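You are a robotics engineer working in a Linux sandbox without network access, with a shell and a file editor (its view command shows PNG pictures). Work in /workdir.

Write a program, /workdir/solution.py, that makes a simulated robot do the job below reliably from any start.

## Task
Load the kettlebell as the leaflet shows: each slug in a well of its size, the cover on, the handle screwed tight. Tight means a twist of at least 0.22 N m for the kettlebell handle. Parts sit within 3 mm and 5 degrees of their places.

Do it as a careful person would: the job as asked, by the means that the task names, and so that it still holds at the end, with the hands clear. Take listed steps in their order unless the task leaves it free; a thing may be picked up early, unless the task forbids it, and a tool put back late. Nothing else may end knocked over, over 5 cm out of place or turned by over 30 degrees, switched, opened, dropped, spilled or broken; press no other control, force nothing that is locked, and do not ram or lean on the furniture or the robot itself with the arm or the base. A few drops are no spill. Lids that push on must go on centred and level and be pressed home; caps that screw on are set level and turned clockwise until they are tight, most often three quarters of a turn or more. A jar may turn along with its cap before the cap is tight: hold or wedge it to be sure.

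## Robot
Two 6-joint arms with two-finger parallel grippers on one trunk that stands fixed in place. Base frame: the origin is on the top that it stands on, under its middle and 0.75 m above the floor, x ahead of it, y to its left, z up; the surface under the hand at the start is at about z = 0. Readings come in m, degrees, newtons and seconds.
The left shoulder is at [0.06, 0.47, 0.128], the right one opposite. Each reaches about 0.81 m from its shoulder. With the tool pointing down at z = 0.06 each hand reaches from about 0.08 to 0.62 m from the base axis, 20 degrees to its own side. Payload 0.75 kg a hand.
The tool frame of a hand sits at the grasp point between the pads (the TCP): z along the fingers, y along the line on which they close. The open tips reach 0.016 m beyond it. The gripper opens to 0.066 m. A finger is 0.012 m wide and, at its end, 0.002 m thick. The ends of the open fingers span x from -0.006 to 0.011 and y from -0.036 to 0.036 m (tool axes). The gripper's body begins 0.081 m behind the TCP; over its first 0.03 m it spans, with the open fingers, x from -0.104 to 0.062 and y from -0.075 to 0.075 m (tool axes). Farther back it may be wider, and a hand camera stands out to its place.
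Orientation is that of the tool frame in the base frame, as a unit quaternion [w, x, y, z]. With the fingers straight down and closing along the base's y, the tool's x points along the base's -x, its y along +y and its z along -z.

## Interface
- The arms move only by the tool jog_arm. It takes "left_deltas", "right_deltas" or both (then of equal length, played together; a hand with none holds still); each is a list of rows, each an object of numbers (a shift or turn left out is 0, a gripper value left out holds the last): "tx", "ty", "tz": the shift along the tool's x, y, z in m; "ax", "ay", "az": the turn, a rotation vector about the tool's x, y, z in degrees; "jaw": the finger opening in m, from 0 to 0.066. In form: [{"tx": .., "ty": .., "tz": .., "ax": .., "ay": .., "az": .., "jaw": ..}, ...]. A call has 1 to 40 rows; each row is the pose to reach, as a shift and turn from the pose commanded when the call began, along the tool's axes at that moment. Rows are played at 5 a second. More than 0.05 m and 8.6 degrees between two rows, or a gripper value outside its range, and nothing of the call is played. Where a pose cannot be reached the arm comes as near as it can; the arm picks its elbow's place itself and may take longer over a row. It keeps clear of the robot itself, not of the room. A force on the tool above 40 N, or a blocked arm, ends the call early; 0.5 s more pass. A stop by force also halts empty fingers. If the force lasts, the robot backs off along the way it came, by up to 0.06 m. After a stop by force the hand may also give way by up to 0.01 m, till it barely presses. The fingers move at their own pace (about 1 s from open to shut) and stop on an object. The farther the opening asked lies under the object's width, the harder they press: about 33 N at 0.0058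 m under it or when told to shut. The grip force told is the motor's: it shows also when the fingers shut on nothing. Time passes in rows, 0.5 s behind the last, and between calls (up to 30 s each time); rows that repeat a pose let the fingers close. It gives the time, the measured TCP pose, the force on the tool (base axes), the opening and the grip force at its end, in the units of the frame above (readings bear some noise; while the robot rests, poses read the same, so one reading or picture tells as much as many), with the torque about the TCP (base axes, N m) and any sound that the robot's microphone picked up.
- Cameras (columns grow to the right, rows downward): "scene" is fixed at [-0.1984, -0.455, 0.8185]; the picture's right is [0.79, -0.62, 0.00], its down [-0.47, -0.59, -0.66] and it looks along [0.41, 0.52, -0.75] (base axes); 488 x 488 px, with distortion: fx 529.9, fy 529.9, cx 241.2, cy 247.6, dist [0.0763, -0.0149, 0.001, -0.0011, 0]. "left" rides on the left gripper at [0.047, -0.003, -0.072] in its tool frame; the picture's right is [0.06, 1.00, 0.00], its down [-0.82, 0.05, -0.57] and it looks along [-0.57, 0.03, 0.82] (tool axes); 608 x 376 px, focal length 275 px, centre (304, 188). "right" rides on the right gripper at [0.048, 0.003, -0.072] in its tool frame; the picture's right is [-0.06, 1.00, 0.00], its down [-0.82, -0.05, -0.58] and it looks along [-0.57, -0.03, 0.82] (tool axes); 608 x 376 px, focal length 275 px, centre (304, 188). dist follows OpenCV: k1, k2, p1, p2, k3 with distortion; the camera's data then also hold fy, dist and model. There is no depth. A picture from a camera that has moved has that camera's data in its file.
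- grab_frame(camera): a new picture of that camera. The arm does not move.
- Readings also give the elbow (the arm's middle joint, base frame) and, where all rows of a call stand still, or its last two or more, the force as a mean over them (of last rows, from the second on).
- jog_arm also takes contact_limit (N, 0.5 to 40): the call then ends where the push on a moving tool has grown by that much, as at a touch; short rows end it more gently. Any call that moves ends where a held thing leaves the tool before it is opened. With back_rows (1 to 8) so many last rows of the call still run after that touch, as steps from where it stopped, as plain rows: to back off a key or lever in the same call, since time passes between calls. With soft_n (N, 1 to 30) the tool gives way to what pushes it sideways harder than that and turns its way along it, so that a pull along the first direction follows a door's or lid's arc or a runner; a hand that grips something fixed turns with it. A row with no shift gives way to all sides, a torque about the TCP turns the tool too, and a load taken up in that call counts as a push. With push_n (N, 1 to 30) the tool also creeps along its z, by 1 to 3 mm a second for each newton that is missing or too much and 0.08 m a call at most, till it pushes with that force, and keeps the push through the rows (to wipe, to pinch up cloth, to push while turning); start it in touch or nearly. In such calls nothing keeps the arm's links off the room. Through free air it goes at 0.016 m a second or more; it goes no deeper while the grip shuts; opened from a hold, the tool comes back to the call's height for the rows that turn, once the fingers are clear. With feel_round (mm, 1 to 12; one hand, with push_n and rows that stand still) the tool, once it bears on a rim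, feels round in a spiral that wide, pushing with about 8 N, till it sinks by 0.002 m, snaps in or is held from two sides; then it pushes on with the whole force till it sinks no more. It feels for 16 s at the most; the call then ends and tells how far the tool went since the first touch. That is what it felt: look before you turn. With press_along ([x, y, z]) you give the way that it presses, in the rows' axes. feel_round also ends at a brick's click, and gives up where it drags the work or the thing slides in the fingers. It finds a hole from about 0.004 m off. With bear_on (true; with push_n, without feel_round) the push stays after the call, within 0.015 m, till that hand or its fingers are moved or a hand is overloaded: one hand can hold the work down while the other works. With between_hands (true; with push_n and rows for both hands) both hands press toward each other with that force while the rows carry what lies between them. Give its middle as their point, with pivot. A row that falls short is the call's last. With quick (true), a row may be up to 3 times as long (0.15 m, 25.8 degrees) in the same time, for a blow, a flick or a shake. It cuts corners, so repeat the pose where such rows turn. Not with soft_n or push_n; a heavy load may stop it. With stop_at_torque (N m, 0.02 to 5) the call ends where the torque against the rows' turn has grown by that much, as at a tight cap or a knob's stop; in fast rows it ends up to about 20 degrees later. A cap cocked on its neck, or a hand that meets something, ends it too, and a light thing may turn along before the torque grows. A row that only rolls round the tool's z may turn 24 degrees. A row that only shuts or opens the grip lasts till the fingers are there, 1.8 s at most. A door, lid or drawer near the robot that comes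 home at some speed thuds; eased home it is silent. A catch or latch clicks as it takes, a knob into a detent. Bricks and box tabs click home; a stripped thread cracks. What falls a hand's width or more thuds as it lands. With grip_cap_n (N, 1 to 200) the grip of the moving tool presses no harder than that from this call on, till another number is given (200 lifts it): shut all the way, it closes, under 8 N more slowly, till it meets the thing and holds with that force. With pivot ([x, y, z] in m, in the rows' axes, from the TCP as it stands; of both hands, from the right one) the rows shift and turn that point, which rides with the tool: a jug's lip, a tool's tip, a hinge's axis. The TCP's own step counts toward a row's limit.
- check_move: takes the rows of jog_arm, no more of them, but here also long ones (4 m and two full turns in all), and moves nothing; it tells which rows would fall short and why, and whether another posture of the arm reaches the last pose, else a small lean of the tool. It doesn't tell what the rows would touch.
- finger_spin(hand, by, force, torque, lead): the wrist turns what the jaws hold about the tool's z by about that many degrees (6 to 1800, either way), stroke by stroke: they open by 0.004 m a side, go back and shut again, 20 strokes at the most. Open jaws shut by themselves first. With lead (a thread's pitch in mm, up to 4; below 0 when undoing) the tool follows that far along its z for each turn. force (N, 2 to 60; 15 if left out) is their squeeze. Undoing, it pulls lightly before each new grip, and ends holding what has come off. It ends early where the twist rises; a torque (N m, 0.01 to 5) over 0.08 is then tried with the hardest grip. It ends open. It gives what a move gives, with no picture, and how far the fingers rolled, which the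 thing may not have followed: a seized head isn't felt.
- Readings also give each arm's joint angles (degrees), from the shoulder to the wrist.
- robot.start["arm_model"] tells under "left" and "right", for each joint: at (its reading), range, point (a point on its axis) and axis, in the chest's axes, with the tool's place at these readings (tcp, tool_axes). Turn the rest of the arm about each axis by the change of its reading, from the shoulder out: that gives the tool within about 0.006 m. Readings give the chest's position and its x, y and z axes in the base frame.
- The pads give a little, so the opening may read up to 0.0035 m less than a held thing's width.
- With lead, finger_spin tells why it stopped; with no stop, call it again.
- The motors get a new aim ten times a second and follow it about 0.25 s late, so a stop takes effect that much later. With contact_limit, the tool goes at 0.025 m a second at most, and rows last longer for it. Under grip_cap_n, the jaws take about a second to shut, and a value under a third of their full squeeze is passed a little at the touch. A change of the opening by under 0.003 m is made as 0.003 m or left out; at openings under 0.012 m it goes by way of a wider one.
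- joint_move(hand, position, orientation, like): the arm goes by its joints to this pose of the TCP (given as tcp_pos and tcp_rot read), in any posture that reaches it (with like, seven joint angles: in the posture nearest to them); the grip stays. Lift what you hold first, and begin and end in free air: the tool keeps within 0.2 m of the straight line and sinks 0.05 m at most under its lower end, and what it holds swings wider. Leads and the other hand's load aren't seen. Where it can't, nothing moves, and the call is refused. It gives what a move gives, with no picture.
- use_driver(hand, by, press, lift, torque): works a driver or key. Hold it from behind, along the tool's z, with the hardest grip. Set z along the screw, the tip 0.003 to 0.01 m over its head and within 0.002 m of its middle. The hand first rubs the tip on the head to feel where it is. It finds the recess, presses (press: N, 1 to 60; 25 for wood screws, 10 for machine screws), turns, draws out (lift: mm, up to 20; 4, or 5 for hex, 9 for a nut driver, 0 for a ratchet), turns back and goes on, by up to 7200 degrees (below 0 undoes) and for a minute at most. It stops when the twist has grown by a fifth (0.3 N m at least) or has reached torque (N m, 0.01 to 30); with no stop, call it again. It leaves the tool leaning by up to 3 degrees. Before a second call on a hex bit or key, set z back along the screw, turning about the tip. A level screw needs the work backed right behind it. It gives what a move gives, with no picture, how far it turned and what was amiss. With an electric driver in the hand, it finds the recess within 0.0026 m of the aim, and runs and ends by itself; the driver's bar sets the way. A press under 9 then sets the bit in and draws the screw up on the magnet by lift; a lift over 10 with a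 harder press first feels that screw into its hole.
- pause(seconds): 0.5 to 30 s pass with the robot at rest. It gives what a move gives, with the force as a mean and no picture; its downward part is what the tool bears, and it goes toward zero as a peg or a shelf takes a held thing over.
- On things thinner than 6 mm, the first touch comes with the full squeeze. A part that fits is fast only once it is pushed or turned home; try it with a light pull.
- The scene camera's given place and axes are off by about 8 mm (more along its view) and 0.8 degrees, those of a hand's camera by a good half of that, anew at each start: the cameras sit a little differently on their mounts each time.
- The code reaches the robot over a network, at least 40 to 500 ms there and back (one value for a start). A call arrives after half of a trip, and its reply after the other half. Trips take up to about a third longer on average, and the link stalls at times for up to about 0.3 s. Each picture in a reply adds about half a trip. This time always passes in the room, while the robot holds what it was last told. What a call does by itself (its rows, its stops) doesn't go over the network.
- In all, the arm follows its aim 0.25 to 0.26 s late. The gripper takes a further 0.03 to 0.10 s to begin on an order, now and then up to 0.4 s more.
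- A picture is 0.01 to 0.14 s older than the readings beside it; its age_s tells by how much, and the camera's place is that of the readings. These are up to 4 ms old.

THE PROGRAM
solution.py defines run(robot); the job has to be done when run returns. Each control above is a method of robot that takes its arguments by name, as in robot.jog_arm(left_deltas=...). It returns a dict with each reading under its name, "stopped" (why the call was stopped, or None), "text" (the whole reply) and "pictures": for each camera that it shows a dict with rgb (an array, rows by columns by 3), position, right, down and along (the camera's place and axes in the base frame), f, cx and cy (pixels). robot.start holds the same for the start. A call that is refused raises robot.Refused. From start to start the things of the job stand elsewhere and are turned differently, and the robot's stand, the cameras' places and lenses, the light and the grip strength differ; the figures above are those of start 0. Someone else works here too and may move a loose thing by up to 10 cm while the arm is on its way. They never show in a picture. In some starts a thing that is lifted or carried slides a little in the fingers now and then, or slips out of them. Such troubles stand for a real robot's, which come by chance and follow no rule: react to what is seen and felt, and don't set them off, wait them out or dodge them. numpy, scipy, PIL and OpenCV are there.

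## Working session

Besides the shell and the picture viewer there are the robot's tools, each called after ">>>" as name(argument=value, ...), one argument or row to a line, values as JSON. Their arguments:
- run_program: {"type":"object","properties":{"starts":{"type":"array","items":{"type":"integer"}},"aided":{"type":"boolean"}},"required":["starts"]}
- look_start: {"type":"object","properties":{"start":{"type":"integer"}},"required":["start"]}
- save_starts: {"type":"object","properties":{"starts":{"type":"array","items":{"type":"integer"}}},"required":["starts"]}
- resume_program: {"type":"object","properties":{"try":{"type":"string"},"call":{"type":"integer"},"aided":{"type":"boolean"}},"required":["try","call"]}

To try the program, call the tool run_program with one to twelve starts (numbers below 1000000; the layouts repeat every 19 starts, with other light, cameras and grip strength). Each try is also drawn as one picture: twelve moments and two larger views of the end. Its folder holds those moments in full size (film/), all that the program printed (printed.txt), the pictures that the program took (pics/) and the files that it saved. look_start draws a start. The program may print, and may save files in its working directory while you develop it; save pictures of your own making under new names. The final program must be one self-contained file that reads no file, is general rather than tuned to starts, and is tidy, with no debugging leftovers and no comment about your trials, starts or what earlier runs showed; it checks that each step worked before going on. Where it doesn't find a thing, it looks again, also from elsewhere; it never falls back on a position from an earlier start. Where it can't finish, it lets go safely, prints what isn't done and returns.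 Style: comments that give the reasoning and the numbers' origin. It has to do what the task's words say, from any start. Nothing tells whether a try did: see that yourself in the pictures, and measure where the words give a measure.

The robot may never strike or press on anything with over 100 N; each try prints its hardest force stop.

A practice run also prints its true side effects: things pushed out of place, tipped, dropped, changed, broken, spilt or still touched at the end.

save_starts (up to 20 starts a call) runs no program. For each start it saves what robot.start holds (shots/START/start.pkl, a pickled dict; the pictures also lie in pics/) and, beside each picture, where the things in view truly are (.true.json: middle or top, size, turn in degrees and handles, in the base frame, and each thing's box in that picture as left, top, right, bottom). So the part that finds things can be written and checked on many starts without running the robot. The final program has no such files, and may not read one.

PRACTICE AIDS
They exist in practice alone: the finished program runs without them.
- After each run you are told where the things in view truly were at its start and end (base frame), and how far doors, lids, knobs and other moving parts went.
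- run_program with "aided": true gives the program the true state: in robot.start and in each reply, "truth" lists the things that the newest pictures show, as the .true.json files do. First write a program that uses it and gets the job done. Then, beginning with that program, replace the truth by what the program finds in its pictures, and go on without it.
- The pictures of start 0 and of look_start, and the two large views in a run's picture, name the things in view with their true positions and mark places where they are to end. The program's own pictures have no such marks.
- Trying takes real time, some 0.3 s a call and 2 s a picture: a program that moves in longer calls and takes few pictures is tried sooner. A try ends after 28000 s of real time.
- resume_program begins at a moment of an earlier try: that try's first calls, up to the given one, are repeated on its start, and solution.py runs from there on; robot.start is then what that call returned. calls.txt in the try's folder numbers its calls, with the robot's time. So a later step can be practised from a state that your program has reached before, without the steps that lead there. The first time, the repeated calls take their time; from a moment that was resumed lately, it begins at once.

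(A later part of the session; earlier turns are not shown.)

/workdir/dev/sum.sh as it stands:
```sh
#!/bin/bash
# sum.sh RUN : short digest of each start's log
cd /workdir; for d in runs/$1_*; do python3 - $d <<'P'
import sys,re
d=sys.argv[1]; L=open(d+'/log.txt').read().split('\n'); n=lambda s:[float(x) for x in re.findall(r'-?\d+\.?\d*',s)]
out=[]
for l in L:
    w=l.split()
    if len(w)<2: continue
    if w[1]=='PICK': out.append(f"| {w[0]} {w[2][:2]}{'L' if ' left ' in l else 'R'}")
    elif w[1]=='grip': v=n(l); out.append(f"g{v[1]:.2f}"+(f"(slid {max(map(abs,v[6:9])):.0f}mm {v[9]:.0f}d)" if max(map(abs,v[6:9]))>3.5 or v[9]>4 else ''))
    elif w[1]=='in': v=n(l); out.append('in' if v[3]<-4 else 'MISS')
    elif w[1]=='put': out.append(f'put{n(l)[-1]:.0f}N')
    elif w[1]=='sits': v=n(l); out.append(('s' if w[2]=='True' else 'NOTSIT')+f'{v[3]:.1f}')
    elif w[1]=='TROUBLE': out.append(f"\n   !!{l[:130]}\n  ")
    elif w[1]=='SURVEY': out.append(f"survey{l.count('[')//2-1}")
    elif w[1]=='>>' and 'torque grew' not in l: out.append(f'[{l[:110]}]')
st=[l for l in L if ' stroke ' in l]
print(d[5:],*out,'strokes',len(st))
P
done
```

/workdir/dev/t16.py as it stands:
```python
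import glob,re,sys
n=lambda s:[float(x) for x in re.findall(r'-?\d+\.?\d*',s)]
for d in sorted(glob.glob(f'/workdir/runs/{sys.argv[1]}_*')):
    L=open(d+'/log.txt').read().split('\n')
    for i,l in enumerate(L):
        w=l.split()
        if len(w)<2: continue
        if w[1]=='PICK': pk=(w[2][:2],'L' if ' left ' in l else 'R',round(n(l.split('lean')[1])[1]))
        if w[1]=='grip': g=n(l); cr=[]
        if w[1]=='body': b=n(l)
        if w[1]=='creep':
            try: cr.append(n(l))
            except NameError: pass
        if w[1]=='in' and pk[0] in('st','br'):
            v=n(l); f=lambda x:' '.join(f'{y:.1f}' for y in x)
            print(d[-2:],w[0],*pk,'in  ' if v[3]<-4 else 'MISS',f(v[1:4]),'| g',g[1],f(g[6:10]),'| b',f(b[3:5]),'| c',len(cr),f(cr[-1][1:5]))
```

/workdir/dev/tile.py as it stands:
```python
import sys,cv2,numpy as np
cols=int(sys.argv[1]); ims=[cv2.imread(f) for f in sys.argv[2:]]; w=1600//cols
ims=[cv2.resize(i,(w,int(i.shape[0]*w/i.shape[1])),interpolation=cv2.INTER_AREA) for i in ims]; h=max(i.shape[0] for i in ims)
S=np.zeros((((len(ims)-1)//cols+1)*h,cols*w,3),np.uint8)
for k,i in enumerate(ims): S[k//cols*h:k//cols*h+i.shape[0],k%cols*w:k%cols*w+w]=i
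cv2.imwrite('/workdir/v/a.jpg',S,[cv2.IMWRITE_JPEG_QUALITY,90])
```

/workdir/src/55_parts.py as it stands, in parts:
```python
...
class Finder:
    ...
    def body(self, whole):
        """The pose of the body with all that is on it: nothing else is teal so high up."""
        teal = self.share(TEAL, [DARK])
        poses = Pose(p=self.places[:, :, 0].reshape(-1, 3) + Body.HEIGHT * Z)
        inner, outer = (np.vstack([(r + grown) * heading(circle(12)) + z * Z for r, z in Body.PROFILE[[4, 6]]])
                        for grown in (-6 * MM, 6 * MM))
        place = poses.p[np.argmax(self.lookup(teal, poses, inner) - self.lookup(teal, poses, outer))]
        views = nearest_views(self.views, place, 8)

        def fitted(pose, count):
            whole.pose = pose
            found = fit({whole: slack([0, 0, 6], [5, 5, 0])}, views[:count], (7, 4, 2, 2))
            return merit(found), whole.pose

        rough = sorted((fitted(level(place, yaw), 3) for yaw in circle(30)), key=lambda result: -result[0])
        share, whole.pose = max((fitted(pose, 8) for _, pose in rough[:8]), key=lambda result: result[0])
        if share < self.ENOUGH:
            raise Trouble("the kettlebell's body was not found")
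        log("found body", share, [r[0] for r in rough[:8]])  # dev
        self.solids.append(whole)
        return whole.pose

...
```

```bash
cd /workdir/dev && python3 t16.py '014'; grep -v "truth\|look" ../runs/013_start38/log.txt | sed -n 2,18p | cut -c1-170
```

```text
39 84 st L 10 MISS -0.1 0.3 -0.1 | g 0.82 -0.4 0.1 -0.3 0.5 | b 0.1 -0.0 | c 4 -0.6 0.1 -0.2 0.3
39 95 st L 10 in   -0.5 0.4 -11.6 | g 0.85 0.4 0.2 -0.5 0.2 | b 0.1 0.5 | c 7 -1.8 0.5 5.6 0.5
39 117 st L 20 in   1.1 0.3 -11.4 | g 0.88 -1.2 1.1 0.0 0.8 | b 0.1 0.6 | c 5 0.4 0.1 3.2 0.1
39 224 st L 20 in   0.7 -0.1 -10.5 | g 0.88 0.0 -0.3 0.2 0.2 | b 0.7 0.7 | c 4 0.2 -0.4 2.9 0.6
39 247 br L 10 in   -0.0 0.5 -8.0 | g 0.86 0.2 -0.4 -0.1 0.9 | b -0.3 0.6 | c 6 0.3 -0.2 2.5 0.1
39 270 br L 10 MISS 1.1 0.9 -0.3 | g 0.85 -0.5 0.8 0.8 0.7 | b -1.1 -0.7 | c 5 0.2 -0.5 -0.2 0.3
39 276 br L 10 in   -0.9 0.3 -11.4 | g 0.84 0.0 -0.1 0.3 0.1 | b 0.3 -0.1 | c 3 0.1 -0.3 0.2 0.2
42 50 st L 20 in   -1.3 -1.1 -14.8 | g 0.85 -0.5 0.1 -3.3 0.2 | b -0.3 0.4 | c 4 0.2 -0.4 -0.0 0.2
42 74 st R 20 in   0.7 1.1 -12.8 | g 0.89 -0.5 -1.4 -13.9 1.7 | b 0.2 -0.6 | c 6 -0.5 0.4 7.2 0.4
42 121 st L 20 in   0.2 0.4 -10.2 | g 0.86 -0.2 0.1 1.2 0.7 | b 1.0 0.7 | c 7 1.0 0.5 0.1 0.3
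42 143 br R 10 in   0.0 0.4 -10.6 | g 0.81 -0.2 -0.1 -0.0 1.2 | b -0.8 -1.4 | c 4 0.4 0.2 2.2 0.2
42 210 br R 30 in   0.4 0.0 -13.3 | g 0.88 0.5 -1.1 -0.5 0.4 | b -0.3 -0.0 | c 3 -0.6 -0.0 -0.7 0.3
43 53 st L 20 in   -1.6 0.4 -10.7 | g 0.89 -0.3 0.4 -0.1 0.3 | b 0.1 -1.3 | c 7 0.3 -0.4 -0.7 0.1
43 78 st L 10 MISS 0.8 1.3 -0.1 | g 0.88 0.1 -0.3 0.3 0.4 | b -0.0 1.7 | c 4 0.0 -0.2 0.7 0.2
43 83 st L 10 MISS 0.4 0.6 -3.2 | g 0.86 -0.2 0.3 0.4 1.4 | b 0.0 0.2 | c 2 0.5 -0.0 -1.1 1.2
43 94 st L 10 in   -0.6 -0.4 -12.5 | g 0.83 -0.8 0.9 -0.2 2.0 | b -0.0 0.1 | c 7 1.0 0.3 -2.5 0.5
43 155 st L 10 MISS 0.9 0.9 -2.0 | g 0.87 -0.1 -0.3 -0.1 0.5 | b 0.2 0.4 | c 5 0.4 0.0 0.0 0.3
43 161 st L 10 in   -0.9 0.8 -12.9 | g 0.87 -0.1 0.2 0.0 0.7 | b -0.5 0.1 | c 3 -0.4 0.0 5.0 0.6
43 186 br L 10 in   -0.3 1.4 -13.7 | g 0.88 -0.0 -0.7 -0.4 0.2 | b -0.1 0.1 | c 5 0.0 -0.6 0.5 0.2
43 206 br L 20 in   -0.2 0.3 -10.7 | g 0.88 0.4 -0.3 0.7 0.4 | b -0.2 0.6 | c 2 -0.2 0.1 -1.4 0.6
49 49 st R 10 MISS -0.1 0.5 -1.7 | g 0.88 0.2 -0.5 -0.6 0.3 | b -0.5 -0.6 | c 4 0.1 0.1 3.8 0.3
49 55 st R 10 in   1.1 0.3 -12.3 | g 0.86 -0.8 -0.1 1.1 1.3 | b 0.1 0.0 | c 3 0.2 0.2 -0.1 0.2
49 81 st L 10 in   0.3 0.6 -8.6 | g 0.9 -0.0 0.3 0.5 0.3 | b 0.5 1.2 | c 7 0.1 -0.8 6.4 0.4
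49 106 st R 10 MISS 0.1 0.7 -0.5 | g 0.86 0.4 -0.4 1.3 0.2 | b -0.4 -1.7 | c 5 -0.1 0.7 -1.3 0.1
49 111 st R 10 in   0.1 0.2 -15.0 | g 0.81 0.2 0.1 -0.2 0.6 | b 0.3 -0.1 | c 2 -0.5 0.2 0.9 1.0
49 136 br R 20 in   -0.2 -0.6 -10.8 | g 0.88 0.0 0.3 1.3 0.7 | b 0.1 0.1 | c 6 -0.6 -0.3 2.1 0.2
49 176 br L 20 in   -1.4 -0.5 -15.7 | g 0.84 0.2 -0.5 1.1 0.4 | b 0.9 2.4 | c 3 0.2 0.3 -0.8 0.2
50 48 st R 20 in   -0.7 0.6 -11.7 | g 0.83 -0.4 -0.2 0.7 0.6 | b -0.0 0.2 | c 4 0.6 0.1 0.8 0.3
50 68 st R 20 in   0.1 -0.1 -13.5 | g 0.86 -0.0 -0.3 0.0 0.4 | b 0.5 0.2 | c 3 0.4 0.1 0.1 0.3
50 129 st R 20 in   -0.3 0.6 -12.8 | g 0.86 0.9 -0.9 0.7 0.2 | b 2.0 -0.8 | c 6 0.6 -0.2 2.7 0.2
50 153 br R 10 in   0.7 -0.3 -10.6 | g 0.84 0.3 -0.5 0.5 0.5 | b -2.7 0.7 | c 5 -0.1 0.3 -1.1 0.3
50 173 br R 20 in   -0.2 0.1 -12.3 | g 0.86 -0.3 -0.9 1.0 0.3 | b 0.9 -0.1 | c 3 -0.3 0.3 -0.8 0.3
52 50 st L 10 in   -0.6 -0.4 -14.2 | g 0.86 -0.4 -0.3 0.2 0.7 | b 0.2 0.5 | c 4 0.1 -0.1 0.2 0.1
52 76 st R 20 in   0.2 -0.0 -13.9 | g 0.88 0.4 0.1 0.2 0.5 | b -0.7 -0.5 | c 7 -0.2 0.8 5.8 0.5
52 102 st L 10 in   0.3 0.6 -10.7 | g 0.83 -0.7 -0.2 1.0 0.9 | b 1.3 0.5 | c 7 0.2 0.5 -1.8 0.5
52 123 br L 10 in   0.7 -0.2 -6.5 | g 0.89 -0.5 -0.4 -1.1 0.4 | b -0.5 0.9 | c 4 0.3 -0.2 1.6 0.2
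52 166 br L 10 in   -0.4 1.3 -12.7 | g 0.82 0.2 0.1 0.1 0.4 | b -1.5 0.4 | c 7 0.2 -1.6 -4.1 0.1
34 SURVEY [0.20 0.018 0.085] [[cov [0.10 -0.21 0.010] 8 0.94] [han [0.23 -0.20 0.035] 96 0.77] [bra [0.34 -0.049 0.046] 0 0.77] [bra [0.21 0.19 0.046] 1 0.67] [ste [0.22 
34 PICK steel slug [369.6 178.3 45.0] tilt 0.83 cost 0.17 left lean 10.5 10.00 open 57.8 to [168.6 43.5 80.0] 0.000
37 refit steel slug 0.86 64 [368.5 179.0 44.9] 0.27 moved [-1.04 0.71 -0.15] 0.63
38    creep [10.7 -2.95 -58.1] 1.96 [0.40 -1.90 1.90] 0.000
39    creep [4.37 2.87 -14.9] 0.34 [1.50 -1.30 2.50] 0.65
40    creep [0.27 -0.69 -4.24] 0.48 [0.60 -0.60 3.30] 1.01
41    creep [-0.43 -1.15 -0.54] 0.13 [1.80 0.000 2.20] 0.41
42 shut 26.8 33.4 [0.093 -0.12 0.12 -0.70 0.84 0.70]
43 lifted 26.6 [0.50 0.40 -6.70]
46 body [0.89 90] -0.23 [0.38 0.47] [[0.090 -0.10 0.082 -1.24 -0.58 0.070]]
46 refit steel slug 0.96 45 [169.1 41.4 139.5] 0.64 moved [-0.078 -0.88 0.96] 0.51
46    creep [0.31 2.38 -17.0] 0.64 [-0.20 -1.10 -0.90] 0.000
47    creep [0.013 0.19 -8.47] 0.20 [-0.80 -0.70 0.10] -1.53
48    creep [0.15 0.61 -0.57] 0.17 [-0.70 -1.20 0.20] -3.08
49 in [0.044 0.46 -12.9] [0.40 -1.80 -1.40]
51 home [-0.18 0.057 5.06] [0.50 -0.90 -0.90]
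55 on body steel slug [0.88 32] [0.87 166] [-28.0 25.1 -18.3] 3.44 moved [0.36 -0.19 -2.85] 3.44
```

```bash
cd /workdir && for r in 014_start49 014_start42; do grep -A200 FORK runs/$r/log.txt | grep "stroke\|truth\|>>" | sed 's/kettlebell//g; s/None//g' | cut -c1-150 | tail -12; echo; done; grep -B4 -A2 TROUBLE runs/014_start49/log.txt | cut -c1-220; dev/sum.sh 013; dev/sum.sh 014 | grep -o "strokes.*" | xargs
```

```text
347 stroke -83.1 148.2  -0.056 [1.70 -4.10 0.70] [-0.36 -0.85 3.26]
350    truth [[body [292.0 1.00 75.0] -91.0 0] [handle [292.0 1.00 190.0] 17.0 0]]
354 stroke -80.9 147.7  -0.050 [3.50 -7.90 3.10] [0.38 -0.51 2.16]
357    truth [[body [292.0 1.00 75.0] -91.0 0] [handle [292.0 1.00 190.0] -162.0 0]]
361 stroke -82.1 147.7  -0.022 [1.80 -1.90 -0.90] [1.63 0.54 1.72]
364    truth [[body [292.0 1.00 75.0] -91.0 0] [handle [292.0 1.00 189.0] 19.0 0]]
368 stroke -82.6 147.4  -0.057 [0.000 -2.10 -0.30] [-0.29 0.45 3.73]
371    truth [[body [292.0 1.00 75.0] -91.0 0] [handle [292.0 1.00 188.0] -161.0 0]]
377    >> stopped in row 5 (left hand): the torque grew by the amount asked; the commanded pose is now the measured one
378    >> stopped in row 4 (left hand): the torque grew by the amount asked; the commanded pose is now the measured one
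378 stroke -82.7 123.4 stopped in row 4 (left hand): the torque grew by the amount asked; the commanded pose is now the measured one 0.000 [1.00 -3.00
384    truth [[body [301.0 3.00 75.0] -102.0 0] [handle [301.0 3.00 188.0] 50.0 0]]

313 stroke -79.1 148.3  -0.053 [3.00 -6.70 3.70] [-0.10 1.84 0.48]
316    truth [[body [259.0 43.0 75.0] -169.0 0] [handle [259.0 43.0 190.0] 23.0 0]]
320 stroke -84.9 147.9  -0.036 [2.20 -3.90 2.70] [0.51 -0.49 3.40]
323    truth [[body [259.0 43.0 75.0] -169.0 0] [handle [259.0 43.0 189.0] -161.0 0]]
327 stroke -80.6 148.0  -0.037 [1.40 -2.00 -0.80] [-1.05 -1.24 1.73]
330    truth [[body [259.0 43.0 75.0] -169.0 0] [handle [259.0 43.0 188.0] 19.0 0]]
337 stroke -80.5 148.9  -0.077 [-3.20 4.60 -3.20] [1.40 -1.02 4.29]
340    truth [[body [259.0 43.0 75.0] -169.0 0] [handle [259.0 43.0 188.0] -163.0 0]]
344    >> stopped in row 29 (left hand): the torque grew by the amount asked; the commanded pose is now the measured one
345    >> stopped in row 4 (left hand): the torque grew by the amount asked; the commanded pose is now the measured one
345 stroke -78.2 -9.86 stopped in row 4 (left hand): the torque grew by the amount asked; the commanded pose is now the measured one -0.064 [1.30 -3.4
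351    truth [[body [259.0 43.0 75.0] -169.0 0] [handle [259.0 43.0 188.0] -176.0 0]]

213 sits True [-0.40 -0.088 -0.63] 2.40
213    truth [[body [292.0 1.00 75.0] -91.0 0] [cover [292.0 1.00 103.0] -71.0 0]]
213 PICK handle [381.8 59.9 33.6] tilt 92.9 cost 5.48 left lean 15.7 11.2 open 53.1 to [79.8 204.4 23.3] 96.3
215 refit handle 0.20 [380.9 59.6 33.7] 92.9 moved [-0.91 -0.29 0.028] 0.22
215 TROUBLE the handle is not where it was advance>move>pick
248 found body 0.60 [0.68 0.68 0.68 0.68 0.68 0.68 0.68 0.68]
248 SURVEY [0.28 0.002 0.086] [[han [0.38 0.061 0.033] 94 0.57]]
013_start38 survey7 | 34 stL in s-2.9 | 55 stL in s-1.1 | 77 stL in s-1.8 | 97 brR in s2.6 | 118 brL in s0.3 | 144 coR in s2.3 | 171 haR put8N | 193 haR in s0.1 s2.5 strokes 8
013_start41 survey6 survey7 | 68 stL in s-1.6 | 90 stL in s-2.1 | 110 stL in s0.6 | 134 brL in s1.1 | 157 brR MISS in s0.0 | 188 coR 
   !!190 TROUBLE the cover is not where it was advance>fit_part>pick
   survey2 | 224 coR in s0.2 | 251 haR put10N | 274 haR in s-0.1 s-1.9 strokes 8
013_start44 survey7 | 34 stL in s0.7 | 58 stL in s0.3 | 82 stL [90    >> stopped in row 9 (left hand): the held thing left the tool; the commanded pose is now the measured on] 
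   !!90 TROUBLE the steel slug slipped out of the fingers advance>fit_part>pick>line>follow
   survey5 | 124 stL MISS in s2.0 | 156 brL in s2.6 | 177 brL MISS in s2.8 | 203 coR in s1.3 | 230 haR put14N | 252 haR in s0.4 s0.2 strokes 8
013_start45 survey7 | 34 stL in s-0.3 | 56 stL in s1.2 | 79 stL put7N | 97 stL in s-1.4 | 122 brL in s1.1 | 144 brL put12N | 163 brR in s0.1 | 189 coR in s0.3 | 212 haR put13N | 236 haR in s0.5 s1.6 strokes 8
strokes 8 strokes 9 strokes 9 strokes 8 strokes 8 strokes 8
```

```bash
cd /workdir && python3 dev/tile.py 2 runs/014_start49/d0215_ha0.jpg $(ls runs/014_start49/d02[5]*_ha0.jpg | head -1); grep -h "refit" runs/014_*/log.txt | awk '{n=$3; m=($4=="slug")?$5:$4; a[n]=a[n]" "m} END{for(k in a) print k,a[k]}'; grep -h "on body\| grip \(ha\|co\)" runs/014_*/log.txt | sed 's/on body/onbody/' | awk '{n=$2" "$3; m=($4=="slug")?$5:$4; a[n]=a[n]" "m} END{for(k in a) print k,a[k]}'
```

```text
steel  0.78 0.77 0.78 0.83 0.75 0.86 0.78 0.78 0.81 0.85 0.86 0.73 0.72 0.78 0.85 0.80 0.83 0.83 0.77 0.84 0.87 0.80 0.72 0.80 0.64 0.61 0.86 0.74 0.78 0.81
handle  0.73 0.53 0.63 0.74 0.69 0.81 0.76 0.20 0.70 0.63 0.65 0.79 0.65 0.59 0.66 0.74 0.72 0.67 0.80
cover  0.84 0.78 0.81 0.82 0.78 0.82
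brass  0.80 0.81 0.90 0.78 0.81 0.87 0.82 0.89 0.89 0.81 0.82 0.83 0.79 0.85 0.84 0.69 0.64 0.80
grip cover  0.72 0.64 0.64 0.60 0.64 0.60
grip handle  0.49 0.51 0.50 0.65 0.62 0.66 0.61 0.62 0.62 0.63 0.63
onbody steel  0.79 0.73 0.68 0.79 0.70 0.80 0.76 0.74 0.77 0.75 0.79 0.73 0.77 0.77 0.77 0.59 0.75 0.75 0.73
onbody handle  0.50 0.51 0.53 0.58 0.61 0.63 0.58 0.65 0.56 0.58 0.62 0.40 0.60 0.58 0.53 0.41 0.61 0.59 0.53 0.60 0.62 0.63 0.52 0.48
onbody cover  0.69 0.68 0.51 0.58 0.63 0.47 0.60 0.63 0.43 0.56 0.56 0.41 0.55 0.59 0.34 0.60 0.57 0.44
onbody brass  0.77 0.80 0.79 0.81 0.77 0.69 0.84 0.79 0.76 0.79 0.82 0.75
```

View /workdir/v/a.jpg

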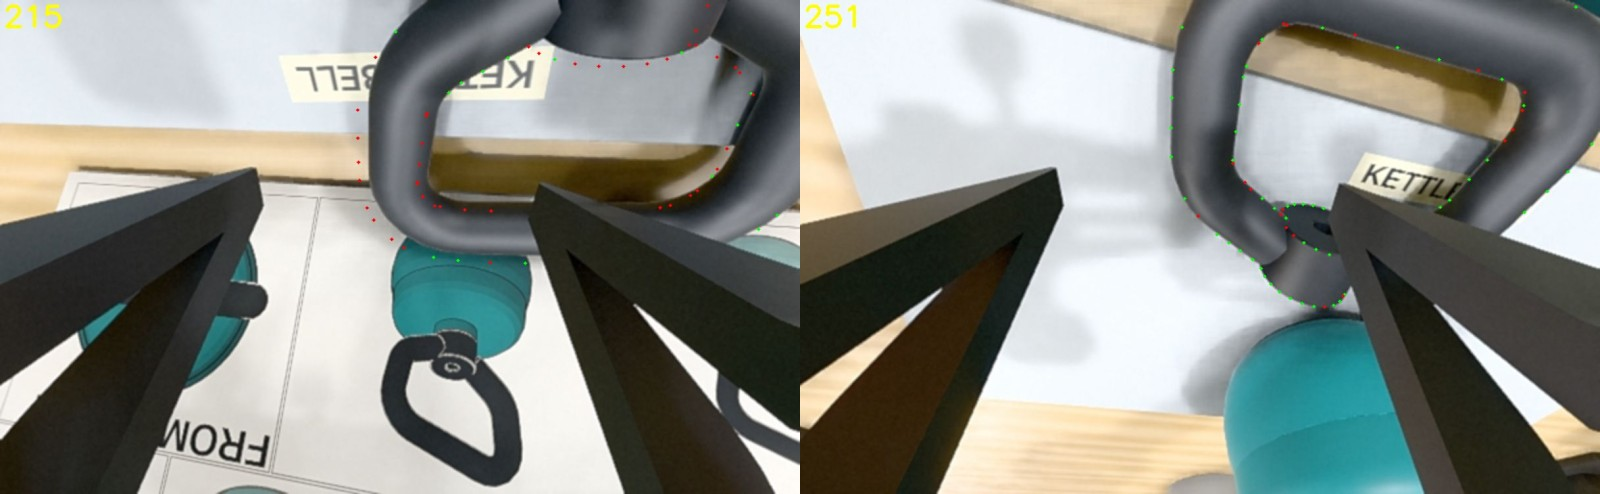

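```bash
cd /workdir && grep "on body cover" runs/014_*/log.txt | awk '$5<0.45{print $1,$5,$6}'; f=$(grep "on body cover 0.34" runs/014_*/log.txt | cut -d' ' -f1); d=${f%%/log*}; c=$(printf %04d ${f##*:}); python3 dev/tile.py 2 $d/d${c}_co0.jpg $d/d${c}_co1.jpg
```

```text
runs/014_start43/log.txt:245 0.43 0.69
runs/014_start49/log.txt:213 0.41 0.70
runs/014_start50/log.txt:206 0.34 0.58
runs/014_start52/log.txt:201 0.44 0.53
```

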